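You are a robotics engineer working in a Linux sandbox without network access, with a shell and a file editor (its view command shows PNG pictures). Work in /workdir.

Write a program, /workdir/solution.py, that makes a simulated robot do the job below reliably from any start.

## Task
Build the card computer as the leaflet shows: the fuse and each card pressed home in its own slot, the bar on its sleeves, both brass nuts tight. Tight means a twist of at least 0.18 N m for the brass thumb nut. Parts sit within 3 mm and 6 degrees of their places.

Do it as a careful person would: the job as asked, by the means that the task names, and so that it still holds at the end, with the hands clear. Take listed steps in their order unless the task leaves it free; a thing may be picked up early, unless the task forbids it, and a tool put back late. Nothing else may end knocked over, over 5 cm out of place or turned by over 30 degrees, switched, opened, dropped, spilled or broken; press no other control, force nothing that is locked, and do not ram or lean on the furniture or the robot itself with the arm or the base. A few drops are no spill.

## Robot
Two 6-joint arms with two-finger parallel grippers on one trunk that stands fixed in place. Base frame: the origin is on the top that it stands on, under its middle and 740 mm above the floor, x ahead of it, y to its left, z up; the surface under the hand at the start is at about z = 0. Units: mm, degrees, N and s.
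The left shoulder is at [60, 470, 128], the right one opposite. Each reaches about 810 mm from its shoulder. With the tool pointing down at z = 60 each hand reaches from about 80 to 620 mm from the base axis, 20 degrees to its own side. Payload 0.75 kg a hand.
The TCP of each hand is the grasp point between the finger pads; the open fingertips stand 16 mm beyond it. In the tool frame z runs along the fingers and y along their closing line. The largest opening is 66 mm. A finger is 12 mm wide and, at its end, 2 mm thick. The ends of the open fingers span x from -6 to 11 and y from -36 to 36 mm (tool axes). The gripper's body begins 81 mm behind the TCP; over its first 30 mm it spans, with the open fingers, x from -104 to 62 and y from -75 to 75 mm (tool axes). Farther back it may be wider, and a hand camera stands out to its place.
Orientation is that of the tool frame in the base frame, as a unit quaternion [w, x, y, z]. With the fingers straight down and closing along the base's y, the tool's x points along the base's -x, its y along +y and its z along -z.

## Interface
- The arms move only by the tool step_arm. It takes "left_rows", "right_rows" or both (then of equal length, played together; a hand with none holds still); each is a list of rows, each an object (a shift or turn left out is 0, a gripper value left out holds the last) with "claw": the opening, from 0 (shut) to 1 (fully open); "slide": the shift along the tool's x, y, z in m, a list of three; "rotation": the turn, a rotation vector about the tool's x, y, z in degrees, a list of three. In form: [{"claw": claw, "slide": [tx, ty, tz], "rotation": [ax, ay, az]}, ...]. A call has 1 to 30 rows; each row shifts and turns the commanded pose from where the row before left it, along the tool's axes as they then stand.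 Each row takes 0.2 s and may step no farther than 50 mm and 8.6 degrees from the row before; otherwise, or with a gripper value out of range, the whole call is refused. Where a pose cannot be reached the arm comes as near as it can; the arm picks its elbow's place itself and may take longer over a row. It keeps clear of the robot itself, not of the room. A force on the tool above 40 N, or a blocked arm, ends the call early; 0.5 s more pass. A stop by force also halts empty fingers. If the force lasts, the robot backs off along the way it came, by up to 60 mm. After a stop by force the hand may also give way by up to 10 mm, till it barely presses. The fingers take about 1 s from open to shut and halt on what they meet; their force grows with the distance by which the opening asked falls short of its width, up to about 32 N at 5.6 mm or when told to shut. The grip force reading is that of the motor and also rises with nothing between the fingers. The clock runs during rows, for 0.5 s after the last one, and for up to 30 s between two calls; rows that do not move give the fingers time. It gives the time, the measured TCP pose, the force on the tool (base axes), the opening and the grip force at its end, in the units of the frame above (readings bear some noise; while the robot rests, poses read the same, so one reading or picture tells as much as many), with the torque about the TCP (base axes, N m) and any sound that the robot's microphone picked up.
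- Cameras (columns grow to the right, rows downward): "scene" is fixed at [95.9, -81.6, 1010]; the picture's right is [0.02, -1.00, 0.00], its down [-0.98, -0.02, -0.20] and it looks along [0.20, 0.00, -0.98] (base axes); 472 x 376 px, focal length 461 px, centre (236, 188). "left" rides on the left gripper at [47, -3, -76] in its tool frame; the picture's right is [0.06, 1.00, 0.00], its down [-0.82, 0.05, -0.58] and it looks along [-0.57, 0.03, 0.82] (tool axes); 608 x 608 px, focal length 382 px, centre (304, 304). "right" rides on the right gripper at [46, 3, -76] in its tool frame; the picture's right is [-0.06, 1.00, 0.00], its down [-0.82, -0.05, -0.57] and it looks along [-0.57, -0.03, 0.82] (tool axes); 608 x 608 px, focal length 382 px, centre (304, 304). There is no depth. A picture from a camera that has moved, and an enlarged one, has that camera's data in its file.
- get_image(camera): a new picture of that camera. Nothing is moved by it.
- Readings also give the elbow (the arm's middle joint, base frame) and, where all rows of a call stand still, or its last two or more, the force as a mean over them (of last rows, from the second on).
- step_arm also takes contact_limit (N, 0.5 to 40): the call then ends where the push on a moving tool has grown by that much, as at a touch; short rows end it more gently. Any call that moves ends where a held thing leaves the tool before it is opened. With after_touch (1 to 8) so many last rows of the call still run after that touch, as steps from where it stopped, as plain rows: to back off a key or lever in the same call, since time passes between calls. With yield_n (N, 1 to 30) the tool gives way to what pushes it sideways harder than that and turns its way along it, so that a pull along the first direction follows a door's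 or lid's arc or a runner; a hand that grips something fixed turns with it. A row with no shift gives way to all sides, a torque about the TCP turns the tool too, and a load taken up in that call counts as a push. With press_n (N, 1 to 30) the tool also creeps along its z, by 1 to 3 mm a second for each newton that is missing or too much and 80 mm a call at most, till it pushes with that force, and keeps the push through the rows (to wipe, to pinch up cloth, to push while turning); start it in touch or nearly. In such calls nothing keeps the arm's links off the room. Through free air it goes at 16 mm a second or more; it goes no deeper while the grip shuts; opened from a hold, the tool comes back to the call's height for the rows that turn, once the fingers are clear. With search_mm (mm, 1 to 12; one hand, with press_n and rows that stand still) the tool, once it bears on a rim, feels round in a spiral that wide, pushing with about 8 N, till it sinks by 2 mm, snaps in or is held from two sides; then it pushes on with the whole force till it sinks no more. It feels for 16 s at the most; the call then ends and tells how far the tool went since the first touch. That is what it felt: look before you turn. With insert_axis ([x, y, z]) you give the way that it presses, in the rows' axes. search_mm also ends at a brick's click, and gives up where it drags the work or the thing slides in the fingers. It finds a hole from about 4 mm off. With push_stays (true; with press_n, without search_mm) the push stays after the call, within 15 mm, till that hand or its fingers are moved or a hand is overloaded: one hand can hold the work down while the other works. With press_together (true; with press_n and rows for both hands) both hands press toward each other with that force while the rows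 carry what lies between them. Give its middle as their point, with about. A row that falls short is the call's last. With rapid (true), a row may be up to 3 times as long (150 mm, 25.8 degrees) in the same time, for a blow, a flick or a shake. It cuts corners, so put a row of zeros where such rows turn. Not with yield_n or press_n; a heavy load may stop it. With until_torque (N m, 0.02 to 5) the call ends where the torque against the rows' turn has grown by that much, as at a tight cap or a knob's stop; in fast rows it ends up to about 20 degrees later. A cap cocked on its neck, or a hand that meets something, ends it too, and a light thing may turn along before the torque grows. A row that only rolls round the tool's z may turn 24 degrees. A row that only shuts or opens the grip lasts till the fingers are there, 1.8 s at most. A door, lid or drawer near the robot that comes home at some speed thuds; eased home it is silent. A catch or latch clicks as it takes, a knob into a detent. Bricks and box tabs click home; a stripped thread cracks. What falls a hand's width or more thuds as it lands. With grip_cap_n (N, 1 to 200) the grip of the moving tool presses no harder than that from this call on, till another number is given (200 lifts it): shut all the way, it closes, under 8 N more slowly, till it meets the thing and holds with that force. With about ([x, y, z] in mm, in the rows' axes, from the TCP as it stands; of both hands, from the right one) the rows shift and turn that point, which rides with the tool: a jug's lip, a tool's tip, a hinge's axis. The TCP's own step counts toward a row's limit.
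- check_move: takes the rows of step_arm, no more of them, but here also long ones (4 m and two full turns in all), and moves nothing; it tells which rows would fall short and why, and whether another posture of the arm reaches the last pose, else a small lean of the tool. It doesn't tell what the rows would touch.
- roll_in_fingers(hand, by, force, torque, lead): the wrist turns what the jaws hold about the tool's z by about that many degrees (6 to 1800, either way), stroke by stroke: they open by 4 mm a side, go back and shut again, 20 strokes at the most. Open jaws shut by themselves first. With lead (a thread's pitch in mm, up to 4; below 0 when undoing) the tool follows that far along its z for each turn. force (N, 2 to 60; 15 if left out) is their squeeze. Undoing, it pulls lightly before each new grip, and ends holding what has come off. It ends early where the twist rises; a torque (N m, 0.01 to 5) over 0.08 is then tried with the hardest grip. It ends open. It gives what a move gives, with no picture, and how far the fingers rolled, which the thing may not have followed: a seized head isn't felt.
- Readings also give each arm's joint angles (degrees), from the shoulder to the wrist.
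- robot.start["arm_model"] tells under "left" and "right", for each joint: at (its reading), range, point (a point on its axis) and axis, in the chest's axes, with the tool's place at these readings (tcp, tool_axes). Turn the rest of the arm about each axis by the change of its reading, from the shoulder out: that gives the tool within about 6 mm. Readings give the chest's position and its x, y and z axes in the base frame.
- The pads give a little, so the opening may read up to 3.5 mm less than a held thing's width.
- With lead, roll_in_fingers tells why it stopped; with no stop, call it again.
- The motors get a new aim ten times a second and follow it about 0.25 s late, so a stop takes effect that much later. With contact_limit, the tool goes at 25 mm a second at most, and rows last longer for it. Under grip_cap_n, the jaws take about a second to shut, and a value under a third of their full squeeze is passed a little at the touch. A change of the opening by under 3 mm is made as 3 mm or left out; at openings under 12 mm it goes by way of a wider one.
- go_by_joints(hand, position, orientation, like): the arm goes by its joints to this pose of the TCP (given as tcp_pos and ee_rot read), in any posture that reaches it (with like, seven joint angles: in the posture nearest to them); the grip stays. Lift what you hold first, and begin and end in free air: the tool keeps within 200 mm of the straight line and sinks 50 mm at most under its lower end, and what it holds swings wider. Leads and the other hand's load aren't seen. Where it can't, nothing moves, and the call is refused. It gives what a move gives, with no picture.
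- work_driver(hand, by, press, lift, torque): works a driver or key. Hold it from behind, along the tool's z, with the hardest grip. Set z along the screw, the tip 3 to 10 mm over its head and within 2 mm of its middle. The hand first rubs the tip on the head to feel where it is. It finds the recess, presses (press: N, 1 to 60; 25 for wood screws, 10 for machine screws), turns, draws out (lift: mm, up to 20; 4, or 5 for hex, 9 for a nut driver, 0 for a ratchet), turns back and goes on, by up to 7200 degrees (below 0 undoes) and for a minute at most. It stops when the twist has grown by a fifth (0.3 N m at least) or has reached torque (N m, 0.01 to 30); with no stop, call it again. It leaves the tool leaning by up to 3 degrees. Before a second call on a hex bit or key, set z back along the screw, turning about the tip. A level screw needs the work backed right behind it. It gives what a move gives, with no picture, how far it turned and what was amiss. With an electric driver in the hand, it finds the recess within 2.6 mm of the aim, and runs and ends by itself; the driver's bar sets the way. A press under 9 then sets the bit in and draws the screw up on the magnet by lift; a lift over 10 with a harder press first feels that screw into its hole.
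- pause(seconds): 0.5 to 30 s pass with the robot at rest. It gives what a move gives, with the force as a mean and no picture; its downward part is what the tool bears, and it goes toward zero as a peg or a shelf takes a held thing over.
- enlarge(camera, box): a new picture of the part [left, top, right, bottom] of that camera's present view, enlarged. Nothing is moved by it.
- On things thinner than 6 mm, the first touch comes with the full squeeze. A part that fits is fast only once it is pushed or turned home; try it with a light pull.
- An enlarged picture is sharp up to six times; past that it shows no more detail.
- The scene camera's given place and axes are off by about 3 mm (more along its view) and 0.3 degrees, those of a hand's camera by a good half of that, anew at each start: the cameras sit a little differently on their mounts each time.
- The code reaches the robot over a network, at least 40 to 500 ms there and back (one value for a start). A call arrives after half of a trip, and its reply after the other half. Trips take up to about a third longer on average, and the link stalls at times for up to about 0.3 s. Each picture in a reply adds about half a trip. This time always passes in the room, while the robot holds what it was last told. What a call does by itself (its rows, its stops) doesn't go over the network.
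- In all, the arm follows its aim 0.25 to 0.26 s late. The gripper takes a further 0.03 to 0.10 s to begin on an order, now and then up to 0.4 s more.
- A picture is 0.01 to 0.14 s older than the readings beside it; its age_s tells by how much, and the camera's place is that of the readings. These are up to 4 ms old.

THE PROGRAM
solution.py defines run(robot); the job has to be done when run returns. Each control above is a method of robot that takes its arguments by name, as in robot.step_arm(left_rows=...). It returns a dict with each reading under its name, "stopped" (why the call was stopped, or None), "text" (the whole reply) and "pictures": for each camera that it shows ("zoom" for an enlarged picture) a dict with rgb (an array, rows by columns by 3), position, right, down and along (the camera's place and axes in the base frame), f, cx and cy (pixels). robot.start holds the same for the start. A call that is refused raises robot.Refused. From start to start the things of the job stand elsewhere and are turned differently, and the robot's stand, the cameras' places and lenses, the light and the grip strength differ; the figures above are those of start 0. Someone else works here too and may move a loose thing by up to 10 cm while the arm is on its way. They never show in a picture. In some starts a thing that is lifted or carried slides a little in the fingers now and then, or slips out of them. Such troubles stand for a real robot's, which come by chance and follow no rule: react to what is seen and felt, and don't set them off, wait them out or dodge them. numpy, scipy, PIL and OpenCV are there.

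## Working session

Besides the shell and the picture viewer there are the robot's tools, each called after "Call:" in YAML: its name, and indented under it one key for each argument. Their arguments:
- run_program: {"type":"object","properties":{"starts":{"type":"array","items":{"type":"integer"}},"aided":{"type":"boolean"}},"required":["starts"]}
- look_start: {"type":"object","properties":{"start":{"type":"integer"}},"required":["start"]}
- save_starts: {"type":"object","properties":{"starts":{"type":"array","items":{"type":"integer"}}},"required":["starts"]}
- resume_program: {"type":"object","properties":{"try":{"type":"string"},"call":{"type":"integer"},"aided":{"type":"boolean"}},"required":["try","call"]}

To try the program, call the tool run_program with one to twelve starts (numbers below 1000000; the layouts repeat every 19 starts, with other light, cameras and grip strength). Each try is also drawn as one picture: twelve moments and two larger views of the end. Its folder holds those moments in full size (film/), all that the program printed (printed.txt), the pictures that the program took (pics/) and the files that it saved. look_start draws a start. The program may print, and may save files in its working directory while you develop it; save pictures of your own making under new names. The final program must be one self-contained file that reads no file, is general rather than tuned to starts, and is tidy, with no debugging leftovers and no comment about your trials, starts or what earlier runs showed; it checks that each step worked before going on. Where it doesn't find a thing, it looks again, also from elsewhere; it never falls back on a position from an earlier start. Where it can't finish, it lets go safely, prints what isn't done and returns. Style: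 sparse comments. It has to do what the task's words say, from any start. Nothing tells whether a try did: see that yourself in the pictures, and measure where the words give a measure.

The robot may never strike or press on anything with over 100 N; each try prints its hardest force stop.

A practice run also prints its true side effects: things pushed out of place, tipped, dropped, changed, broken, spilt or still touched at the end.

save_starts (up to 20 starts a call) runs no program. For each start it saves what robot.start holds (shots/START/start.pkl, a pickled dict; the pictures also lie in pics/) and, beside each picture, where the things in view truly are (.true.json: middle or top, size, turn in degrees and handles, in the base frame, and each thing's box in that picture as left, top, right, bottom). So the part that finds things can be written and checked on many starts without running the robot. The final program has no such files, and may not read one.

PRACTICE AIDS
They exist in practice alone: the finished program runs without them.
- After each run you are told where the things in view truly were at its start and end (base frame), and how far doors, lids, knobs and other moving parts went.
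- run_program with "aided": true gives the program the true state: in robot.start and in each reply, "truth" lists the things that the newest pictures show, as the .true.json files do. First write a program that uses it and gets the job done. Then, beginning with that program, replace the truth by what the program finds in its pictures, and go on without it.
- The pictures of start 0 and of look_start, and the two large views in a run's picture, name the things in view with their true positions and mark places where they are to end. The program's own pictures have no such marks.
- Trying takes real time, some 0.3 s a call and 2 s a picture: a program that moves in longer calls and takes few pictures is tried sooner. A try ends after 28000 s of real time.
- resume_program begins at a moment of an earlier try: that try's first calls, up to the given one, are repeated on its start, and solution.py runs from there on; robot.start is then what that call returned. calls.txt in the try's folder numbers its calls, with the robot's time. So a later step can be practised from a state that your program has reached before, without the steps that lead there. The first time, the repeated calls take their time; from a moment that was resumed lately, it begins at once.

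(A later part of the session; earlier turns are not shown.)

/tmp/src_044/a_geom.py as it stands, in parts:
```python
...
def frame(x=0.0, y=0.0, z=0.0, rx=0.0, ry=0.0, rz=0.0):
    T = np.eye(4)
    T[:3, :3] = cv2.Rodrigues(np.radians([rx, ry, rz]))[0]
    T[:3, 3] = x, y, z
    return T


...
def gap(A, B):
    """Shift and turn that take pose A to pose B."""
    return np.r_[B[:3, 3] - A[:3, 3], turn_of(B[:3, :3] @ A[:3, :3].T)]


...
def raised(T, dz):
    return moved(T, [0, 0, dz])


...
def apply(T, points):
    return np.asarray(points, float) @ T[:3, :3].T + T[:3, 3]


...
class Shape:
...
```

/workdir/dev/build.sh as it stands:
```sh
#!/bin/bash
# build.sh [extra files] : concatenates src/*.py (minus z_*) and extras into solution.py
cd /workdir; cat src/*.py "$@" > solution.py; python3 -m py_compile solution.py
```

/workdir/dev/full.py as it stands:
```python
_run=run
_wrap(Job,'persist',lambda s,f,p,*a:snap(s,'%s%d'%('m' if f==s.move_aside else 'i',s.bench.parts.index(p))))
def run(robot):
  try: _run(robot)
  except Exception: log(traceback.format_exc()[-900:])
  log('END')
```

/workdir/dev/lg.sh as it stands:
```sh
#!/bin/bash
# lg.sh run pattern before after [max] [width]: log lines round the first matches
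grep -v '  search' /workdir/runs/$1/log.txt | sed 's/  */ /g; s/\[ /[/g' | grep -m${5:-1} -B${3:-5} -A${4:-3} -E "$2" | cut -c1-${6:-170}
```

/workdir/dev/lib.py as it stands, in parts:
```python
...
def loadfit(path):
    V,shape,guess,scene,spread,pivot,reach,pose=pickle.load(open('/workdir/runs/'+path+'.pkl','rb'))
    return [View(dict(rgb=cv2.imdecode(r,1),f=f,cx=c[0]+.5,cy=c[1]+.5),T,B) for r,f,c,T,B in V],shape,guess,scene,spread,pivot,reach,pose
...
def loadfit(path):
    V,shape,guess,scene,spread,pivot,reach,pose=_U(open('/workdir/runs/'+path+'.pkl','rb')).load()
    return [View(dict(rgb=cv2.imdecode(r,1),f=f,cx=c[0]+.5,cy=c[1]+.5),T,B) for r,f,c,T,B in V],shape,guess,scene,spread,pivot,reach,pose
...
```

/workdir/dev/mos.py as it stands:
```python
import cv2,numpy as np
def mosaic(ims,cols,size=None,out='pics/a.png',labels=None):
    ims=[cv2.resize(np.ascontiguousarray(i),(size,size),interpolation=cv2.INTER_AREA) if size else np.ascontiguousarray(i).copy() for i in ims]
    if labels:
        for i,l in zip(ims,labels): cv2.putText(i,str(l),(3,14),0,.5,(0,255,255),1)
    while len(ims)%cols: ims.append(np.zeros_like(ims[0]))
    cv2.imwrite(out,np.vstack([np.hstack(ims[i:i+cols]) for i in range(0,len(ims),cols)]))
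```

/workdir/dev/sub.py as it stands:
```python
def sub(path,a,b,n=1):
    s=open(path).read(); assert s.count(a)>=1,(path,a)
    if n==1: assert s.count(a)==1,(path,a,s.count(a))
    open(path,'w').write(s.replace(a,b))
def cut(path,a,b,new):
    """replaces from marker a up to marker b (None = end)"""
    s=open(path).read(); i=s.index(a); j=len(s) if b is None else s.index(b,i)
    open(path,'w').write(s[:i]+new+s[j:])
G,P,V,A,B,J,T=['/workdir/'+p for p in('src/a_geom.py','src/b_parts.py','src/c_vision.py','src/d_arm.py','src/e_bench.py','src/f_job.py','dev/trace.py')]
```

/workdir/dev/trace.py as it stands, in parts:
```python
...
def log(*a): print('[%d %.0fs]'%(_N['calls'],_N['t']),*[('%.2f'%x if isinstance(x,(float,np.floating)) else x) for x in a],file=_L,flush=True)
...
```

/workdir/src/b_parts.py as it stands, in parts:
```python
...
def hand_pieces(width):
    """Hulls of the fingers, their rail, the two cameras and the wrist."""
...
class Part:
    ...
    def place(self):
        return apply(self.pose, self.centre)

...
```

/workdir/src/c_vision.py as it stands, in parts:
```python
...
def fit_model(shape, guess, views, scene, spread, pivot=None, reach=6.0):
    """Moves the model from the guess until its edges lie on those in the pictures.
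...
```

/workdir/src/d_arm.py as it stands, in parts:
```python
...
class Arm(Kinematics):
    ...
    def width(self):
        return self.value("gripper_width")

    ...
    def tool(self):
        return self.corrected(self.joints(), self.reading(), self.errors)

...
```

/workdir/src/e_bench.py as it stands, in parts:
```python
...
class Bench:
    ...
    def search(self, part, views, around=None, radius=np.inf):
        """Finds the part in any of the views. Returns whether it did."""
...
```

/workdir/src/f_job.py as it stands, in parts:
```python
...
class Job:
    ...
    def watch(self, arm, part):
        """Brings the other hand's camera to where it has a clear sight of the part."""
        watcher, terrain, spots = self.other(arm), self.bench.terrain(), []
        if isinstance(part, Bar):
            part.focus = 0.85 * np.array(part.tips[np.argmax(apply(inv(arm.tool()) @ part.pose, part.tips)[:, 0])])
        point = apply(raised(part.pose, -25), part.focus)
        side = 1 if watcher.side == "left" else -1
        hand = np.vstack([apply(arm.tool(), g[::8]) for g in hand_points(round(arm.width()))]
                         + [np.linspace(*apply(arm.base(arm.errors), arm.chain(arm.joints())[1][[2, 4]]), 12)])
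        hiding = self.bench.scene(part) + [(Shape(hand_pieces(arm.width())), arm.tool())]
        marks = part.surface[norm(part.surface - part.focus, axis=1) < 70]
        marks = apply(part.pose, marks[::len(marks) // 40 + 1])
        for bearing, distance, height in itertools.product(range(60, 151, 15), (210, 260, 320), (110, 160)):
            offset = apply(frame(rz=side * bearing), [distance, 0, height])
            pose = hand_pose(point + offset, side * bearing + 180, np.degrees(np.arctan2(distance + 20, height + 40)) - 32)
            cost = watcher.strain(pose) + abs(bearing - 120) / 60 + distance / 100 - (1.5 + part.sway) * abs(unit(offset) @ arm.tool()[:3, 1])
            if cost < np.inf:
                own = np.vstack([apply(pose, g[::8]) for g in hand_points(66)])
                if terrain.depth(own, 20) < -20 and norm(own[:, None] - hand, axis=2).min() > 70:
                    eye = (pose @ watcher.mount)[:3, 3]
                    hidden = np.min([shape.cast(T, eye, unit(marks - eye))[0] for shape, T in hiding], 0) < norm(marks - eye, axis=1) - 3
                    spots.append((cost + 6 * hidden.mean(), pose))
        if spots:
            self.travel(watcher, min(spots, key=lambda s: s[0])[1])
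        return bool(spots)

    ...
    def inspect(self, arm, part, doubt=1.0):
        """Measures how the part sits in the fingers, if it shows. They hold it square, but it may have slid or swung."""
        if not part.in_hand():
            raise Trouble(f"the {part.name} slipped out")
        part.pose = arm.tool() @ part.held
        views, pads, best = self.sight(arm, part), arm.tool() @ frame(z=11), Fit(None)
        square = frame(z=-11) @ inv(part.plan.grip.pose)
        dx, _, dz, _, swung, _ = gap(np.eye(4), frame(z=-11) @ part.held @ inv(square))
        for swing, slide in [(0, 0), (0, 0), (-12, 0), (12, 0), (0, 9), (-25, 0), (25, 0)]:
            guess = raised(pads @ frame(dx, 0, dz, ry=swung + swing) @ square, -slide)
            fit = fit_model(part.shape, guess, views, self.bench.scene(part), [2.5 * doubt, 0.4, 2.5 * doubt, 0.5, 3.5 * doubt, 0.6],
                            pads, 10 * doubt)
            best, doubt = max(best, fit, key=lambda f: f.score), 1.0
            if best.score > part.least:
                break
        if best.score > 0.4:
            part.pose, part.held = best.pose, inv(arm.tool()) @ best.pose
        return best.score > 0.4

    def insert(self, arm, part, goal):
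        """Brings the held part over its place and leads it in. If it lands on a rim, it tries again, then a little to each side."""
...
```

```bash
cd /workdir; cat src/a_geom.py src/c_vision.py
```

```text
"""Builds the card computer: cards, fuse, sleeves, bar and nuts, in the leaflet's order.

All poses are 4x4 matrices in the frame of the computer's base plate (mm, degrees): x runs from the
processor slot to the serial slot and z = 0 is the bench. The hand cameras are located by fitting
edge models to their pictures, and the same fits keep correcting the arms' readings.
"""
import collections
import contextlib
import functools
import itertools

import cv2
import numpy as np
from numpy.linalg import inv, norm
from scipy.linalg import block_diag
from scipy.spatial import ConvexHull
from scipy.spatial.transform import Rotation

UP = np.array([0.0, 0.0, 1.0])


class Trouble(Exception):
    pass


# ---------------------------------------------------------------- poses

def frame(x=0.0, y=0.0, z=0.0, rx=0.0, ry=0.0, rz=0.0):
    T = np.eye(4)
    T[:3, :3] = cv2.Rodrigues(np.radians([rx, ry, rz]))[0]
    T[:3, 3] = x, y, z
    return T


def with_axes(point, axes):
    T = frame(*point)
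    T[:3, :3] = Rotation.from_matrix(np.transpose(axes)).as_matrix()
    return T


def turn_of(R):
    return Rotation.from_matrix(R[:3, :3]).as_rotvec(degrees=True)


def gap(A, B):
    """Shift and turn that take pose A to pose B."""
    return np.r_[B[:3, 3] - A[:3, 3], turn_of(B[:3, :3] @ A[:3, :3].T)]


def moved(T, change):
    out = frame(0, 0, 0, *np.r_[change, 0, 0, 0][3:6]) @ T
    out[:3, 3] = T[:3, 3] + change[:3]
    return out


def raised(T, dz):
    return moved(T, [0, 0, dz])


def line(start, end, step, turn=6.0):
    change = gap(start, end)
    count = int(max(1, np.ceil(norm(change[:3]) / step), np.ceil(norm(change[3:]) / turn)))
    return [moved(start, change * (i + 1) / count) for i in range(count)]


def apply(T, points):
    return np.asarray(points, float) @ T[:3, :3].T + T[:3, 3]


def near(A, B, points, within):
    """Whether the poses agree at the points, within so much sideways, in height and in angle."""
    miss = apply(B, points) - apply(A, points)
    return all(np.less([norm(miss[:, :2], axis=1).max(), abs(miss[:, 2]).max(), norm(gap(A, B)[3:])], within))


def heading(T):
    return np.degrees(np.arctan2(T[1, 0], T[0, 0]))


def lean(T):
    return np.degrees(np.arccos(np.clip(T[2, 2], -1, 1)))


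def unit(v):
    return v / (norm(v, axis=-1, keepdims=True) + 1e-12)


def angle_about(axis, a, b):
    return np.degrees(np.arctan2(np.linalg.det([axis, a, b]), a @ b - (a @ axis) * (b @ axis)))


def hand_pose(point, yaw, tilt=0.0):
    """Fingers down, camera facing yaw; a tilt swings the fingers forward about their closing line."""
    return frame(*point, rz=yaw) @ frame(ry=180) @ frame(ry=-tilt)


# ---------------------------------------------------------------- solid models

class Piece:
    """A convex solid of one colour. Edges of a plain piece are not looked for."""

    def __init__(self, points, colour, plain=False):
        self.points = np.array(points, float)
        self.colour = colour
        hull = ConvexHull(self.points)
        faces = hull.equations
        self.triangles = self.points[hull.simplices]
        self.planes = np.unique(faces.round(4) + 0.0, axis=0)
        self.edges = []
        for i, around in enumerate([] if plain else hull.neighbors):
            for k, j in enumerate(around):
                if j > i and faces[i, :3] @ faces[j, :3] < 0.9999:
                    ends = self.points[np.delete(hull.simplices[i], k)]
                    self.edges.append(np.vstack([ends, faces[i, :3], faces[j, :3]]))

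    def surface(self, spacing):
        points = []
        for corners in self.triangles:
            n = int(norm(corners - np.roll(corners, 1, 0), axis=1).max() / spacing * 1.3) + 1
            points.append(np.array([(i, j, n - i - j) for i in range(n + 1) for j in range(n + 1 - i)]) / n @ corners)
        points = np.vstack([self.points] + points)
        return np.vstack([self.points, points[np.unique((points / spacing).round(), axis=0, return_index=True)[1]]])

    def speckle(self, count):
        """Points strewn evenly over the surface, and the normals there."""
        a, b, c = self.triangles.transpose(1, 0, 2)
        normals, random = np.cross(b - a, c - a), np.random.default_rng(0)
        normals *= np.sign(((a - self.points.mean(0)) * normals).sum(1))[:, None]
        share = np.cumsum(norm(normals, axis=1))
        chosen = np.searchsorted(share, (np.arange(count) + 0.5) / count * share[-1])
        return (random.dirichlet([1, 1, 1], count)[:, None] @ self.triangles[chosen])[:, 0], unit(normals[chosen])


def box(xs, ys, zs, colour, plain=False):
    return Piece(list(itertools.product(xs, ys, zs)), colour, plain)


def bevelled(xs, ys, zs, bevel, colour):
    corners = box(xs, ys, zs, colour, True).points
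    inward = bevel * np.sign(corners.mean(0) - corners)
    return Piece(np.vstack([corners + inward * (1 - axis) for axis in np.eye(3)]), colour)


def cylinder(x, y, radius, zs, colour, plain=False, sides=24):
    a = np.linspace(0, 2 * np.pi, sides, endpoint=False)
    r = radius * 2 / (1 + np.cos(np.pi / sides))
    return Piece([(x + r * np.cos(t), y + r * np.sin(t), z) for t in a for z in zs], colour, plain)


class Shape:
    def __init__(self, pieces):
        self.pieces = pieces
        self.points = np.vstack([p.points for p in pieces])
        self.planes = np.vstack([p.planes for p in pieces]).astype(np.float32)
        counts = [len(p.planes) for p in pieces]
        self.first = np.cumsum([0] + counts[:-1])
        self.owner = np.repeat(np.arange(len(pieces)), counts)
        self.colours = np.array([p.colour for p in pieces], float)
        self.edges = np.array([e for p in pieces for e in p.edges]).reshape(-1, 4, 3)

    def cast(self, pose, origin, rays):
        """Distance to the solid along each ray, and the shaded colour there."""
        back = inv(pose)
        slope = (rays @ back[:3, :3].T).astype(np.float32) @ self.planes[:, :3].T
        slope[np.abs(slope) < 1e-7] = 1e-7
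        t = -(self.planes @ np.r_[apply(back, origin), 1]).astype(np.float32) / slope
        entering = np.where(slope < 0, t, -np.inf)
        enter = np.maximum.reduceat(entering, self.first, axis=1)
        leave = np.minimum.reduceat(np.where(slope > 0, t, np.inf), self.first, axis=1)
        enter[(enter > leave) | (enter < 0)] = np.inf
        piece = enter.argmin(1)
        face = np.where(self.owner == piece[:, None], entering, -np.inf).argmax(1)
        shade = 0.62 + 0.38 * (self.planes[face, :3] @ pose[2, :3])
        return enter.min(1), self.colours[piece] * shade[:, None]


# ---------------------------------------------------------------- fitting models to pictures

class View:
    """A picture, the camera's pose, and the solids that hide part of it."""

    def __init__(self, picture, pose, blinds=(), gains=1.0):
        self.rgb = np.clip(picture["rgb"] * gains, 0, 255).astype(np.uint8)
        self.tones = cv2.GaussianBlur(16 * np.sqrt(self.rgb.astype(np.float32)), (0, 0), 0.9)
        self.f = picture["f"]
        self.centre = np.array([picture["cx"], picture["cy"]]) - 0.5
        self.size = np.array(self.rgb.shape[1::-1])
        self.pose = pose
        self.blinds = list(blinds)

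    def project(self, points):
        local = apply(inv(self.pose), points)
        depth = np.maximum(local[..., 2], 1e-3)
        return local[..., :2] / depth[..., None] * self.f + self.centre, depth

    def rays(self, pixels):
        flat = (pixels - self.centre) / self.f
        return unit(np.c_[flat, np.ones(len(flat))]) @ self.pose[:3, :3].T

    def shows(self, points, margin=4):
        pixels, depth = self.project(points)
        inside = (depth > 15) & (pixels > margin).all(1) & (pixels < self.size - margin).all(1)
        for shape, place in self.blinds:
            sight = apply(inv(self.pose), points[inside])
            hit = shape.cast(place, np.zeros(3), unit(sight))[0]
            inside[inside] = hit > norm(sight, axis=1)
        return inside

    def render(self, scene, pixels):
        rays = self.rays(pixels)
        distance = np.full(len(rays), np.inf)
        colour = np.tile(np.array(BENCH, float), (len(rays), 1))
        for shape, pose in scene:
            d, c = shape.cast(pose, self.pose[:3, 3], rays)
            nearer = d < distance
            distance[nearer], colour[nearer] = d[nearer], c[nearer]
        return distance, colour

    def sample(self, image, pixels):
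        pixels = pixels.astype(np.float32)
        return cv2.remap(image, pixels[..., 0], pixels[..., 1], cv2.INTER_LINEAR, borderMode=cv2.BORDER_REPLICATE)

    def mask(self, tint):
        return tinted(self.rgb, *TINTS[tint])

    def blobs(self, tint):
        """Convex outlines of the patches of a tint."""
        mask, found = self.mask(tint), []
        for closing, opening in ((3, 1), (3, 5), (11, 3)):
            patches = cv2.morphologyEx(mask, cv2.MORPH_CLOSE, np.ones((closing, closing)))
            patches = cv2.morphologyEx(patches, cv2.MORPH_OPEN, np.ones((opening, opening)))
            contours = cv2.findContours(patches, cv2.RETR_LIST, cv2.CHAIN_APPROX_SIMPLE)[0]
            hulls = [outline(c[:, 0]) for c in contours if cv2.contourArea(c, True) < -25]
            found += [h for h in hulls if all(overlap(h, other) < 0.8 for other in found)]
        return found

    def at_height(self, pixel, z):
        ray = self.rays(np.array([pixel]))[0]
        return self.pose[:3, 3] + ray * (z - self.pose[2, 3]) / min(ray[2], -0.05)


def tinted(rgb, hues, saturations, values, blur=0.7):
    hue, saturation, value = cv2.split(cv2.cvtColor(cv2.GaussianBlur(rgb, (0, 0), blur).astype(np.float32), cv2.COLOR_RGB2HSV))
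    return (((hue - hues[0]) % 360 <= hues[1] - hues[0]) & (saturation >= saturations[0]) & (saturation <= saturations[1])
            & (value >= values[0]) & (value <= values[1])).astype(np.uint8)


def white_balance(pictures):
    """Channel gains that give the bench its usual colour."""
    bench = np.vstack([p["rgb"][tinted(p["rgb"], (180, 235), (0.1, 0.5), (60, 220)) > 0] for p in pictures])
    return BENCH / np.median(bench, axis=0) if len(bench) > 5000 else np.ones(3)


def outline(pixels):
    return cv2.convexHull(np.float32(pixels))[:, 0]


def middle(hull):
    m = cv2.moments(hull)
    return np.array([m["m10"], m["m01"]]) / m["m00"] if m["m00"] > 1 else hull.mean(0)


def overlap(a, b):
    both = max(cv2.intersectConvexConvex(a, b)[0], 0)
    return both / max(cv2.contourArea(a) + cv2.contourArea(b) - both, both, 1)


def expected_edges(view, shape, pose, scene):
    """Points on the model's visible edges, with the colour steps that each may show."""
    eye = view.pose[:3, 3]
    a, b = apply(pose, shape.edges[:, 0]), apply(pose, shape.edges[:, 1])
    normals = shape.edges[:, 2:] @ pose[:3, :3].T
    facing = (normals * (eye - a)[:, None]).sum(2) > 0
    crease = (normals[:, 0] * normals[:, 1]).sum(1) < 0.6
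    usable = np.where(crease, facing.any(1), facing[:, 0] != facing[:, 1])
    span = norm(np.cross(b - a, unit(eye - a)), axis=1) * view.f / norm(eye - (a + b) / 2, axis=1)
    count = np.where(usable, np.minimum(np.round(span / 6 + 0.25), 40), 0).astype(int)
    edge = np.repeat(np.arange(len(a)), count)
    rank = np.arange(len(edge)) - np.repeat(np.cumsum(count) - count, count)
    along = 0.05 + 0.9 * (rank + 0.5) / count[edge]
    points = a[edge] + (b - a)[edge] * along[:, None]
    keep = view.shows(points)
    edge, along, points = edge[keep], along[keep], points[keep]
    pixels = view.project(points)[0]
    tangent = unit(view.project(points + 0.1 * unit(b - a)[edge])[0] - pixels)
    across = tangent[:, ::-1] * [-1, 1]
    distance, colour = view.render([(shape, pose)] + scene, np.vstack([pixels + 1.2 * across, pixels - 1.2 * across]))
    tones = 16 * np.sqrt(np.where(np.isinf(distance)[:, None, None], BACKDROPS, colour[:, None])).reshape(2, -1, len(BACKDROPS), 3)
    own = norm(points - eye, axis=1)
    step = tones[0] - tones[1]
    step[points[:, 2] < 85, 2] = 0      # only raised things are seen against the leaflet
    keep = (distance.reshape(2, -1).min(0) > own - 2.5 - 0.015 * own) & (norm(step[:, 0], axis=1) > 24)
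    return edge[keep], along[keep], points[keep], across[keep], unit(step[keep])


def edge_candidates(view, points, across, step, reach):
    """Offsets (px) and strengths of the best matching steps across each expected edge."""
    pixels, depth = view.project(points)
    limit = np.maximum(reach * view.f / depth, 2.5)
    half = min(int(limit.max()) + 3, 120)
    offsets = np.arange(-half, half + 1.0)
    line = pixels[:, None] + across[:, None] * offsets[:, None]
    side = across[:, None, ::-1] * [1.5, -1.5]
    profile = sum(view.sample(view.tones, line + k * side) for k in (-1, 0, 1)) / 3
    change = (profile[:, 2:] - profile[:, :-2]) / 2
    response = (change @ step.transpose(0, 2, 1)).max(2)
    left, mid, right = response[:, :-2], response[:, 1:-1], response[:, 2:]
    likeness = mid / (norm(change[:, 1:-1], axis=2) + 1e-6)
    peak = (mid >= left) & (mid > right) & (mid > 2.5) & (np.abs(offsets[2:-2]) < limit[:, None])
    strength = np.where(peak, likeness ** 2 * mid / (np.abs(mid) + 10), 0)
    exact = offsets[2:-2] + np.where(peak, 0.5 * (left - right) / np.minimum(left - 2 * mid + right, -1e-6), 0)
    best = np.argsort(-strength, axis=1)[:, :5]
    return np.take_along_axis(exact, best, 1), np.take_along_axis(strength, best, 1)


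VIEW_PLAY = [0.3, 0.3, 6.0]     # variance of a view's place, across and along its axis
SCATTERED = np.random.default_rng(0).normal(size=(500, 18)) * np.linspace(0.3, 1.4, 500)[:, None]


class Fit:
    def __init__(self, pose, score=0.0, count=0, information=None):
        self.pose, self.score, self.count, self.information = pose, score, count, information
        self.support = (score - 0.6) * count


def fit_model(shape, guess, views, scene, spread, pivot=None, reach=6.0):
    """Moves the model from the guess until its edges lie on those in the pictures.

    spread is the guess's standard deviation along and about the axes of the pivot, or its covariance.
    Several views may each be shifted a little to agree. The score is the share of the expected edges that were found.
    """
    pivot = guess if pivot is None else pivot
    spread = spread if np.ndim(spread) == 2 else np.diag(np.square(np.array(spread, float)))
    prior = inv(block_diag(spread, np.diag(VIEW_PLAY * len(views) if len(views) > 1 else [1e-6] * 3)))
    x = np.zeros(len(prior))

    def posed(state, k=None):
        pose = pivot @ frame(*state[:6]) @ inv(pivot) @ guess
        return pose if k is None else moved(pose, views[k].pose[:3, :3] @ state[6 + 3 * k:9 + 3 * k])

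    stages = [reach] + [r for r in (7.0, 3.0, 1.5) if r < 0.8 * reach] + [1.2]
    for stage, radius in enumerate(stages):
        rows = []
        for k, view in enumerate(views):
            pose = posed(x, k)
            edge, _, points, across, step = expected_edges(view, shape, pose, scene)
            if len(edge) < 3:
                continue
            pixels, depth = view.project(points)
            shifted = [view.project(apply(posed(x + d, k) @ inv(pose), points))[0] for d in 0.01 * np.eye(len(x))]
            slope = np.stack([((s - pixels) * across).sum(1) / 0.01 for s in shifted], 1)
            found, strength = edge_candidates(view, points, across, step, radius)
            scale = depth / view.f
            weight = 1 / ((0.6 * scale) ** 2 + (0.12 ** 2 + (0.35 * scale) ** 2) * np.bincount(edge)[edge])
            rows.append((slope * scale[:, None], found * scale[:, None], strength, scale, weight))
        if sum(len(r[0]) for r in rows) < 12:
            return Fit(guess)
        J, found, strength, scale, weight = (np.concatenate(c) for c in zip(*rows))

        def support(dx, blur):
            miss = found - (J @ dx)[:, None]
            return strength * np.exp(-0.5 * (miss / np.maximum(blur, 0.8 * scale)[:, None]) ** 2)

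        def merit(dx, blur):
            return support(dx, blur).max(1) @ np.sqrt(weight) * np.exp(-0.01 * (x + dx) @ prior @ (x + dx))

        def refined(dx):
            for blur in np.geomspace(radius / 4, radius / 9, 6):
                share = support(dx, blur)
                share /= share.sum(1, keepdims=True) + 0.08
                information = J.T @ (J * (share.sum(1) * weight)[:, None])
                dx = np.linalg.solve(information + prior, J.T @ ((share * found).sum(1) * weight) - prior @ x)
            return dx, information

        starts = [np.zeros(len(x))]
        if stage == 0:
            starts += sorted(SCATTERED[:, :len(x)] @ np.linalg.cholesky(inv(prior)).T, key=lambda d: -merit(d, radius / 7))[:12]
        dx, information = max(map(refined, starts), key=lambda r: merit(r[0], radius / 12))
        x = x + dx
    close = np.abs(found - (J @ dx)[:, None]) < np.maximum(0.45, 1.3 * scale)[:, None]
    return Fit(posed(x), (close & (strength > 0.15)).any(1).mean(), len(J), information[:6, :6])


def board_guesses(view):
    """Poses of the board, the likeliest first, from pairs of its coloured slot labels."""
    labels = [(np.array([x - 9, 5, 20]), [view.at_height(middle(b), 20) for b in view.blobs(name)])
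              for name, x in SLOT_X.items() if name != "video"]
    guesses = []
    for (a, seen_a), (b, seen_b) in itertools.combinations([l for l in labels if l[1]], 2):
        for p, q in itertools.product(seen_a, seen_b):
            scale = norm(q - p) / norm(b - a)
            if norm(b - a) > 60 and 0.8 < scale < 1.25:
                T = frame(*(p + q) / 2, rz=np.degrees(np.arctan2(*(q - p)[1::-1])))
                misses = [norm(seen - apply(T, scale * (c - (a + b) / 2)), axis=1).min() for c, seen in labels if seen]
                guesses.append((np.exp(-np.square(misses) / 100).sum(), T @ frame(*-(a + b) / 2)))
    best = [T for votes, T in sorted(guesses, key=lambda g: -g[0])[:2] if votes > 2.6]
    return [T @ frame(y=y) for T in best for y in (0, -18, 18)]


def part_guesses(part, view, scene):
    """Resting poses in which the part would cover a patch of its tint that the scene doesn't account for."""
    guesses, body = [], part.shape.pieces[0].points
    for blob in view.blobs(part.tints[0]):
        centre, area, trials = middle(blob), cv2.contourArea(blob), []
        distance, colour = view.render(scene, centre[None])
        if tinted(colour[None], *TINTS[part.tints[0]]).any():
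            continue
        behind = view.pose[2, 3] + distance[0] * view.rays(centre[None])[0, 2]
        for resting in part.restings:
            own = apply(resting, body.mean(0))
            floor = behind if own[2] < 10 and 0 < behind < BOARD_TOP + 1 else 0
            pose = moved(resting, view.at_height(centre, own[2] + floor) - own)
            hull = outline(view.project(apply(pose, body))[0])
            if resting is part.restings[0] and not 0.15 < area / max(cv2.contourArea(hull), 1) < 4:
                break
            trials.append((overlap(hull, blob), pose))
        trials.sort(key=lambda t: -t[0])
        kept = []
        for match, pose in trials:
            if match > max(0.4, 0.75 * trials[0][0]) and all(norm(gap(pose, T)[3:]) > 50 for _, T in kept):
                kept.append((match, pose))
        guesses += kept
    return guesses


class Evidence:
    """How far each pixel of a view speaks for each of a part's tints, given what the known scene explains or hides. Patches too wide for the part count little."""

    STRIDE = 4

    def __init__(self, view, scene, part):
        columns, rows = np.meshgrid(*[np.arange(self.STRIDE / 2, size, self.STRIDE) for size in view.size])
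        pixels = np.c_[columns.ravel(), rows.ravel()]
        rays = view.rays(pixels)
        distance, colour = view.render(scene, pixels)
        distance = np.minimum(distance, view.pose[2, 3] / np.maximum(-rays[:, 2], 1e-3)) * view.shows(view.pose[:3, 3] + 400 * rays, 0)
        self.view, self.free, self.gains = view, distance.reshape(rows.shape), []
        for tint, piece in zip(part.tints, part.shape.pieces):
            hues, saturations, values = TINTS[tint]
            lenient = hues, (0.8 * saturations[0], saturations[1]), (0.6 * values[0], values[1])
            shown, usual = [tinted(image, *lenient, blur) | (tint == "green") * tinted(image, *TINTS["black"], blur)
                            for image, blur in ((view.rgb, 0.7), (colour.reshape(*rows.shape, 3), 0.1))]
            usual = cv2.resize(cv2.dilate(usual, np.ones((2, 2))), tuple(view.size), interpolation=cv2.INTER_NEAREST)
            shown = cv2.morphologyEx(shown, cv2.MORPH_CLOSE, np.ones((5, 5)))
            wider = np.ones((int(2 * np.median(np.ptp(piece.points, axis=0))),) * 2)
            usual |= cv2.dilate(cv2.morphologyEx(shown, cv2.MORPH_OPEN, wider), np.ones((15, 15)))
            self.gains.append(cv2.GaussianBlur(np.where(shown, np.where(usual, 0.15, 1.0), -0.6), (0, 0), 1.0))

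    def votes(self, points, piece=0, normals=None):
        """The votes of points on a piece, each by the area that it shows."""
        pixels, depth = self.view.project(points)
        sight = self.view.pose[:3, 3] - points
        u, v = np.moveaxis(np.clip(pixels + 0.5, 0, self.view.size - 1).astype(int), -1, 0)
        seen = (np.abs(pixels - self.view.size / 2) < self.view.size / 2).all(-1)
        seen &= norm(sight, axis=-1) < self.free[v // self.STRIDE, u // self.STRIDE] + 3
        return self.gains[piece][v, u] * seen * (1 if normals is None else np.maximum((normals * unit(sight)).sum(-1), 0))


class Hunt:
    """Looks for a part in any attitude, by how its poses agree with the tints in all views and with the heights of the scene."""

    def __init__(self, part, views, scene, heights):
        self.part, self.heights = part, heights
        self.evidence = [Evidence(view, scene, part) for view in views]
        self.speckles = [piece.speckle(60) for piece in part.shape.pieces[:len(part.tints)]]

    def scores(self, turns, middles):
        """For each view the agreement of each pose and, last, a penalty for sinking into things."""
        scores = 0.0
        for k, (points, normals) in enumerate(self.speckles):
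            points, normals = (points - self.part.centre) @ turns.transpose(0, 2, 1) + middles[:, None], normals @ turns.transpose(0, 2, 1)
            sunk = np.clip(self.heights(points) - points[..., 2] - 1, 0, 4)
            scores += np.mean([e.votes(points, k, normals) for e in self.evidence] + [-sunk], axis=2)
        return scores

    def score(self, pose):
        return self.scores(pose[None, :3, :3], apply(pose, [self.part.centre]))[:, 0]

    def agreement(self, pose):
        return self.score(pose).sum() + 0.35

    def best_views(self, pose):
        return [self.evidence[k].view for k in np.argsort(-self.score(pose)[:-1])[:4]]

    def guesses(self, places):
        """Poses grown from the likeliest places for the part's middle: near where it last was, and then anywhere."""
        random, votes = np.random.default_rng(0), sum(e.votes(places) for e in self.evidence)
        for reach in (12, 12, 12, 25, 25, 150, 150, 150, 150, 150):
            seed = places[np.argmax(votes - norm(places[:, :2] - self.part.last[:2], axis=1) / reach)]
            votes[norm(places - seed, axis=1) < 16] = -np.inf
            turns, middles = Rotation.random(1000, random).as_matrix(), np.tile(seed, (1000, 1))
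            for size in np.geomspace(16, 1.5, 14):
                best = np.tile(np.argsort(-self.scores(turns, middles).sum(0))[:20], 20)
                jolt = random.normal(0, size, (400, 6)) * (random.random((400, 6)) < 0.5)
                jolt[:20], jolt[320:] = 0, np.eye(6)[random.integers(3, 6, 80)] * random.uniform(-180, 180, (80, 1))
                middles = middles[best] + (turns[best] @ (jolt[:, :3] * self.part.extent)[..., None])[..., 0]
                turns = turns[best] @ Rotation.from_rotvec(jolt[:, 3:], degrees=True).as_matrix()
            best = self.scores(turns, middles).sum(0).argmax()
            yield with_axes(middles[best], turns[best].T) @ frame(*-self.part.centre)
```

```bash
cd /workdir; dev/lg.sh 052_start92 TROUBLE 4 0 2 | cut -c1-200; grep found runs/052_start92/log.txt | cut -c1-260; echo; dev/lg.sh 052_start94 'INSERT fuse' 0 16 1 200; echo; grep -v '  search' runs/052_start98/log.txt | sed 's/  */ /g; s/\[ /[/g' | awk '/INSERT nut/{n++} n==2' | head -18 | cut -c1-190
```

```text
[146 298s] plan sound card 9.28 right True pick [62.4 37.2 61.9 -3.9 85.8 -6.4] lean 8 put [40.6 20. 89.3 -1.4 74.9 -43.5] lean 5 
[148 303s] travel miss [-1.4 0.3 -10.2]
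[149 303s] locate right False [0. 0. 0. -0. 0. 0.]
[149 303s] confirm False 0.48 moved [0. 0. 0. 0. 0. 0.] at [-27.8 168.9 8. -1. -5.5 -15.4]
[149 303s] TROUBLE in fetch the sound card is not where it was
--
[570 1065s] FETCH fuse
[570 1065s] plan fuse 1.56 right True pick [75.9 13.5 120.8 5.2 73.5 1. ] lean 27 put [92.3 7.5 146.6 -70.8 65.1 155.2] lean 60 
[576 1081s] locate right False [0. -0. 0. -0. -0. 0.]
[576 1081s] confirm True 0.98 moved [12.7 98.2 -1.7 -3.1 -3. 1.1] at [-226.3 55.5 3.3 -60.5 73.7 60.7]
[576 1081s] TROUBLE in fetch the fuse is not where it was
[28 61s]   found vid[-126  199   73] sou[-35 173  74] ser[-96 190  73] pro[-64 181  73] mem[-158  208   73] pro[ -3 163  73] fus[107  22  14] sle[ 94 205  46] sle[ 88 251  46] bar[  -4 -163   18] nut[-221 -106   10] nut[-179   26    9]
[184 374s]   found sou[-34 172  73] ser[-95 190  73] pro[-64 181  73] mem[-157  209   73] pro[ -3 163  73] fus[-237  -33    6] sle[ 87 251  46] sle[ 94 206  45] bar[ -18 -161   19] nut[-222 -106    9] nut[-179   26   10]
[612 1158s]   found fus[-224   65    4] sle[ 87 251  46] sle[ 95 204  46] bar[ -18 -159   18] nut[-222 -106    9] nut[-179   25    9]

[612 1113s] INSERT fuse
[617 1138s] travel miss [-2.2 1.1 10.6]
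[617 1138s] watch True [-5.5 142. 146.2]
[620 1138s] inspect f015 0.72 127 2 held moved [0.3 -0.1 -2.1 -0.4 -1.4 -0.3] at [-113.9 -39.6 72.9 -0.7 0.7 0.2]
[622 1144s] settle True 2 [0.2 0.1 0.3 -0. -0.1 0.2]
[625 1144s] inspect f016 0.71 79 2 held moved [2.1 0. 5.5 0.2 21.4 0.1] at [-104.7 -42.5 49.1 0.1 -21.3 -0.3]
[627 1151s] settle True 2 [0.7 0.5 -0.6 -0.1 -0.1 -0.2]
[630 1151s] inspect f017 0.72 110 2 held moved [-0.1 0.2 -5.4 -0.1 -19.5 -0.2] at [-119.1 -42.8 52.2 -0.2 19.6 0.4]
[632 1158s] settle True 2 [-0.1 0.2 1. 0.1 -0.3 -0. ]
[635 1158s] inspect f018 0.70 79 2 held moved [2.5 -0.2 5.3 0.2 20.8 0.3] at [-104.2 -42. 48.9 0.3 -20.5 -0.1]
[643 1172s] wiggle 2.00 [-127. -42.6 52.8] [-1.3 -0.2 12.8]
[644 1175s] wiggle 3.00 [-126.7 -42.7 52.9] [-1.6 0.4 12.6]
[645 1178s] wiggle 4.00 [-124.5 -42.9 51.2] [4.1 0.3 5.8]
[656 1191s] lower 21 [-12.2 0.9 -0.6 0.2 19.1 0. ] left 0.4 F 53/13 53/13 51/6 51/9 50/9 49/10 47/10 47/11 45/14 45/16 45/19 44/14 41/18 41/2 [6.9 4.7]
[661 1198s] lift 5 [-0.8 -0.3 29.5 -0.3 0.3 -0.7]
[664 1198s] inspect f019 0.65 103 2 held moved [-0.6 -0.2 -5.2 0.1 -20.5 0.2] at [-111.9 -43.3 54.7 -0.2 1.7 -0.9]
[665 1203s] settle True 1 [0.1 0.1 0.7 0.2 -0. -0.2]

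[996 1801s] INSERT nut
[998 1808s] travel miss [0.4 9.4 -2. ]
[999 1813s] watch True [-164.1 192.4 233.2]
[1002 1813s] inspect f032 0.90 130 2 held moved [-0.5 -0.2 1.5 -0.5 3.6 0. ] at [-112.2 -8.7 140.2 -2. 2.4 46.4]
[1005 1822s] settle True 3 [0.5 0.8 0.8 0.1 -0.1 0.1]
[1008 1822s] inspect f033 0.88 129 2 held moved [0.2 0.1 0.2 -0.1 0. 0.1] at [-112.7 -0.9 119.5 -0. 0.3 44.8]
[1014 1832s] wiggle 2.00 [-111.9 -1.7 128.8] [1. -2.1 5.8]
[1015 1835s] wiggle 3.00 [-111.9 -1.6 128.8] [-0.1 -1. 8.2]
[1016 1838s] wiggle 4.00 [-111.9 -1.7 128.8] [-0.8 -3.5 5.1]
[1018 1842s] wiggle 2.00 [-111.9 -1.4 128.5] [-1.6 -3. 10.5]
[1019 1845s] wiggle 3.00 [-112.1 -1.3 128.6] [1.1 0. 10.4]
[1020 1848s] wiggle 4.00 [-112. -1.1 128.5] [-0.1 -2.3 6.8]
[1021 1849s] lower 13 [-0.1 1.2 -7.3 0.2 -0.1 -0.2] left 10.3 F 137/2 133/2 130/1 129/7 129/9 129/6 129/8 129/5 129/13 129/10 129/10 129/7 126/-2 [-0.9 -1.9]
[1025 1854s] lift 4 [-0.9 -0.2 16.8 -0.7 0.4 -0.1]
[1028 1854s] inspect f034 0.88 129 2 held moved [-0.2 0.1 -0.4 -0.1 0.5 -0.1] at [-112.9 -1.5 123. -0.9 1.3 45.2]
[1030 1860s] settle True 2 [0.8 0.2 -1.4 0.1 0.2 -0.3]
[1033 1860s] inspect f035 0.87 129 2 held moved [0.4 -0.1 0.3 -0.1 -0.3 0. ] at [-112.9 -0.5 121.5 0.1 -0.3 45.3]
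[1039 1870s] wiggle 2.00 [-112.4 -0.9 128.7] [-0.8 -0.9 9.3]
```

```bash
cd /workdir; python3 -c "
import cv2,numpy as np
R=[cv2.imread('runs/052_start94/f0%d.jpg'%n) for n in (15,16)]
cv2.imwrite('/tmp/m.jpg',np.vstack([np.hstack([cv2.resize(r[150:450,150:450],(450,450)),r[80:530,688:1138]]) for r in R]))"
for d in runs/044_start* runs/052_start*; do grep -v '  search' $d/log.txt | sed 's/  */ /g; s/\[ /[/g' | awk -v d=${d##*/} '/INSERT|SET DOWN/{w=$4 substr($5,1,4)} / inspect /{s=$0; sub(/.*moved \[/,"",s); sub(/\].*/,"",s); split(s,a," "); if(a[5]>7||a[5]<-7||a[1]^2+a[3]^2>30||$5<0.6) print d,w,$4,$5,$6,$7,s}'; done | cut -c1-100 | head -60
```

```text
044_start76 programcard f014 0.80 258 2 0.2 -0.1 -1.6 -1. 8.6 -0.6
044_start77 soundcard f003 0.52 257 2 1.2 0.2 -2.7 0.8 -0.3 0.4
044_start77 soundcard f004 0.53 250 2 -0.4 -0.2 0.1 -1.1 0.1 -0.3
044_start77 soundcard f005 0.53 238 2 -2.7 -0.4 2.6 0.9 0.3 0.6
044_start77 soundcard f006 0.55 252 2 -0.6 0.1 -1.8 -0.5 -0.1 -0.3
044_start77 soundcard f007 0.83 278 2 -4.5 0.2 -6. -0.4 -14.3 -0.4
044_start77 programcard f017 0.80 216 2 0. -0.3 -2.1 -1.5 -10.6 -0.2
044_start80 memorycard f009 0.85 233 2 0.3 -0.1 5.7 -0.2 0.7 0.1
044_start81 programcard f015 0.82 250 2 0.2 -0. -2.6 -0.6 -10.5 -0.2
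044_start84 programcard f015 0.85 242 2 1.7 -0. -2.3 -0.8 -13.4 0. 
052_start91 DOWNfuse f001 0.90 131 1 0. -0.2 -0.1 0.1 10.5 0.2
052_start91 soundcard f003 0.75 342 2 5.3 -0.1 10.5 0.1 2.8 -0. 
052_start94 fuse f016 0.71 79 2 2.1 0. 5.5 0.2 21.4 0.1
052_start94 fuse f017 0.72 110 2 -0.1 0.2 -5.4 -0.1 -19.5 -0.2
052_start94 fuse f018 0.70 79 2 2.5 -0.2 5.3 0.2 20.8 0.3
052_start94 fuse f019 0.65 103 2 -0.6 -0.2 -5.2 0.1 -20.5 0.2
052_start94 fuse f020 0.70 83 2 1.3 0.1 4.7 -0.1 20.1 -0.1
052_start94 fuse f021 0.75 111 2 0.4 0.3 -5.8 -0. -21.3 -0.4
052_start94 fuse f022 0.69 101 2 1. -0.2 3.1 -0.1 13.1 0.3
052_start94 fuse f023 0.64 108 2 0.6 -0. -3.8 0. -13.5 -0.1
052_start94 fuse f024 0.66 102 2 0.1 -0. 2.6 -0. 8.1 -0.4
052_start94 fuse f025 0.72 101 2 -0.5 0.1 -1.6 -0.1 -8.5 0.4
052_start95 DOWNfuse f001 0.87 135 1 0.3 -0.2 -1.4 0.1 -14.5 -0.4
052_start95 programcard f014 0.81 232 2 0.5 -0. -1.4 -0.4 -13.5 0.2
052_start95 fuse f018 0.58 131 2 0.1 0. -0.4 0.3 -5.2 0.2
052_start97 videocard f001 0.92 229 2 3.5 0.1 -5.8 0.5 -0.3 0. 
052_start98 memorycard f010 0.75 227 2 -2.8 0. 8.2 0.2 -2.2 -0.1
```

View /tmp/m.jpg

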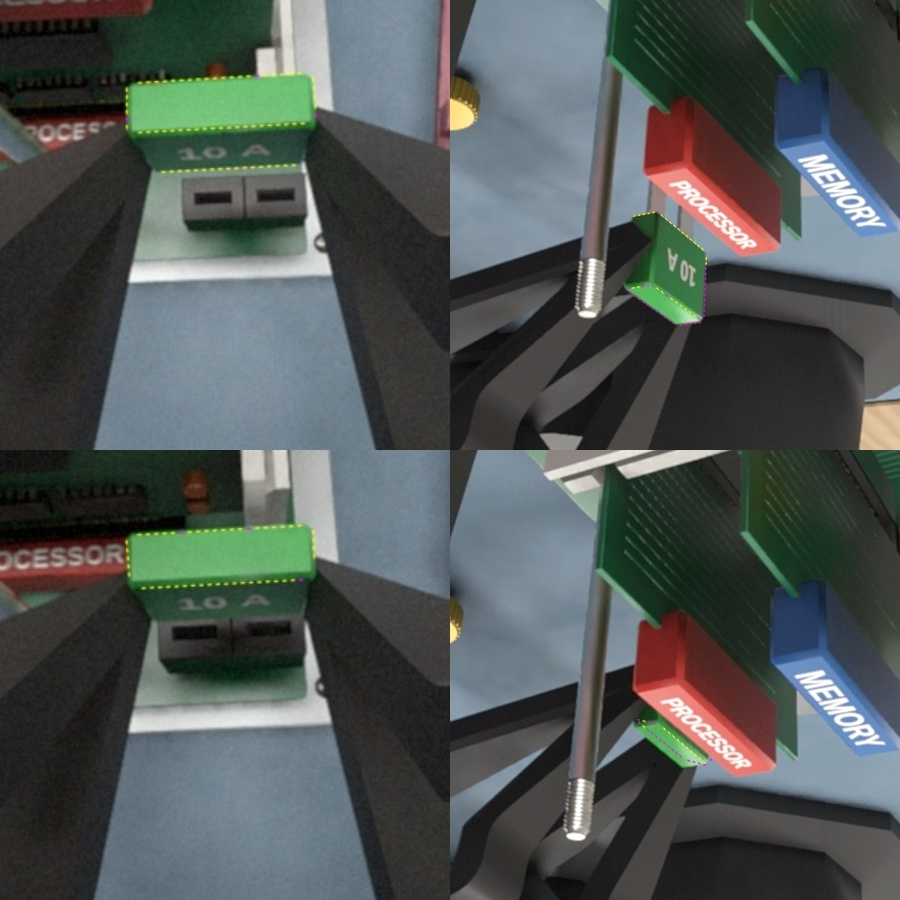

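```bash
cd /workdir/dev; cat > t39.py <<'EOF'
import sys,re; sys.path.insert(0,'/workdir/dev')
from lib import *
def one(d):
    L=open(d+'/log.txt').read(); out=[]; name=None
    for l in L.split('\n'):
        m=re.search(r'(INSERT|SET DOWN) (\w+)',l)
        if m: name=m[2]
        m=re.search(r'inspect (f\d+) (\S+)',l)
        if m and float(m[2])<0.8:
            V,shape,guess,scene,spread,pivot,reach,pose=loadfit(d[14:]+'/'+m[1]); sp=[2.5,.4,2.5,.5,3.5,.6]
            f0=fit_model(shape,pose,V,scene,sp,pivot,4); R=[]
            for sw,sl in [(-12,0),(12,0),(0,9),(-25,0),(25,0)]:
                f=fit_model(shape,raised(pivot@frame(ry=sw)@inv(pivot)@pose,-sl),V,scene,sp,pivot,10); g=gap(pose,f.pose)
                if norm(g[3:])>6 or norm(g[:3])>5: R.append((f.score,f.count,norm(g[3:])))
            b=max(R+[(0,0,0)]); out.append((d[14:],m[1],name,float(m[2]),f0.score,f0.count,*b))
    return out
if __name__=='__main__':
    from multiprocessing import Pool
    with Pool(2) as P: R=sum(P.map(one,sorted(glob.glob('/workdir/runs/052_start*')+glob.glob('/workdir/runs/044_start*'))),[])
    print(len(R))
    for r in R:
        if r[6]>r[3]-0.06: print('%s %s %s %.2f %.2f %d | %.2f %d %.0f'%r)
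EOF
time OMP_NUM_THREADS=1 python3 t39.py
```

```text
144
044_start77 f003 sound 0.52 0.56 268 | 0.74 274 0
044_start77 f004 sound 0.53 0.50 237 | 0.68 269 1
044_start77 f006 sound 0.55 0.55 252 | 0.73 231 0
044_start79 f017 fuse 0.76 0.76 128 | 0.70 132 16
044_start81 f007 processor 0.69 0.69 211 | 0.70 211 9
044_start81 f020 fuse 0.65 0.64 138 | 0.63 143 12
044_start87 f007 processor 0.67 0.68 175 | 0.64 185 4
044_start87 f008 processor 0.63 0.68 183 | 0.64 176 11
052_start88 f016 fuse 0.73 0.74 113 | 0.68 126 11
052_start91 f018 sleeve 0.72 0.88 182 | 0.79 169 0
052_start94 f016 fuse 0.71 0.70 98 | 0.73 98 9
052_start94 f017 fuse 0.72 0.72 111 | 0.70 88 0
052_start94 f019 fuse 0.65 0.65 103 | 0.66 85 20
052_start94 f021 fuse 0.75 0.75 111 | 0.80 81 1
052_start94 f022 fuse 0.69 0.71 103 | 0.71 84 8
052_start94 f024 fuse 0.66 0.67 102 | 0.70 56 20
052_start94 f025 fuse 0.72 0.74 102 | 0.69 116 7
052_start94 f026 fuse 0.66 0.65 102 | 0.66 102 13
052_start95 f018 fuse 0.58 0.58 131 | 0.54 144 11
real	0m37.644s
user	1m7.654s
sys	0m0.599s
```

```bash
cd /workdir/dev; cat > /tmp/ed4.py <<'EOF'
from sub import *
sub(J,'''            best, doubt = max(best, fit, key=lambda f: f.score), 1.0
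            if best.score > part.least:
                break
''','''            best, doubt = fit if fit.score > best.score + 0.08 else best, 1.0
            if best.score > 0.72:
                break
''')
sub(J,'''        hiding = self.bench.scene(part) + [(Shape(hand_pieces(arm.width())), arm.tool())]
''','''        hiding = self.bench.scene(part) + [(Shape(hand_pieces(arm.width())), raised(arm.tool(), -20))]
''')
sub(J,'''        marks = apply(part.pose, marks[::len(marks) // 40 + 1])
''','''        marks = apply(raised(part.pose, -20), marks[::len(marks) // 40 + 1])
''')
sub(J,'''"""Brings the other hand's camera to where it has a clear sight of the part."""''','''"""Brings the other hand's camera to where it will have a clear sight of the part, just over its place."""''')
sub(V,'''    """How far each pixel of a view speaks for each of a part's tints, given what the known scene explains or hides. Patches too wide for the part count little."""
''','''    """How far each pixel of a view speaks for each of a part's tints. Patches that the known scene explains,
    or that are too wide for the part, count little."""
''')
EOF
PYTHONPATH=. python3 /tmp/ed4.py; cd ..; dev/lg.sh 044_start86 'STOP.*force' 5 3 1 170
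```

```text
[925 1548s] roll 16>12.9 [110. -1.6 119.3] F [-5. -4.5 -4.8] T 0.25 23.20
[926 1548s] roll 17>14.5 [109.8 -1.7 119.4] F [-4. -2.3 -1.4] T 0.34 23.20
[927 1550s] STOP stopped in row 6 (right hand): the torque grew by the amount asked; the commanded pose is now the measured one
[928 1551s] roll 160>55.5 [98.1 2.7 119.6] F [-5.1 0.2 4.1] T -0.17 9.70
[929 1554s] roll 160>158.3 [97.7 6.9 119.6] F [1.9 8.5 5.3] T 0.03 0.00
[931 1561s] STOP stopped in row 3 (right hand): the force on the tool passed its limit at 56 N (the readings are from after the stop); the commande
[932 1562s] roll -160>139.4 [79.2 14.3 127.6] F [-12.4 4.3 -2.4] T 0.24 57.50
[937 1573s] settle True 5 [0.6 -0.2 0.4 0.2 -0.1 0.2]
[938 1575s] claw 0 24.00 29.30
```

```bash
cd /workdir; dev/build.sh dev/trace.py dev/full.py
```

```text
(no output)
```

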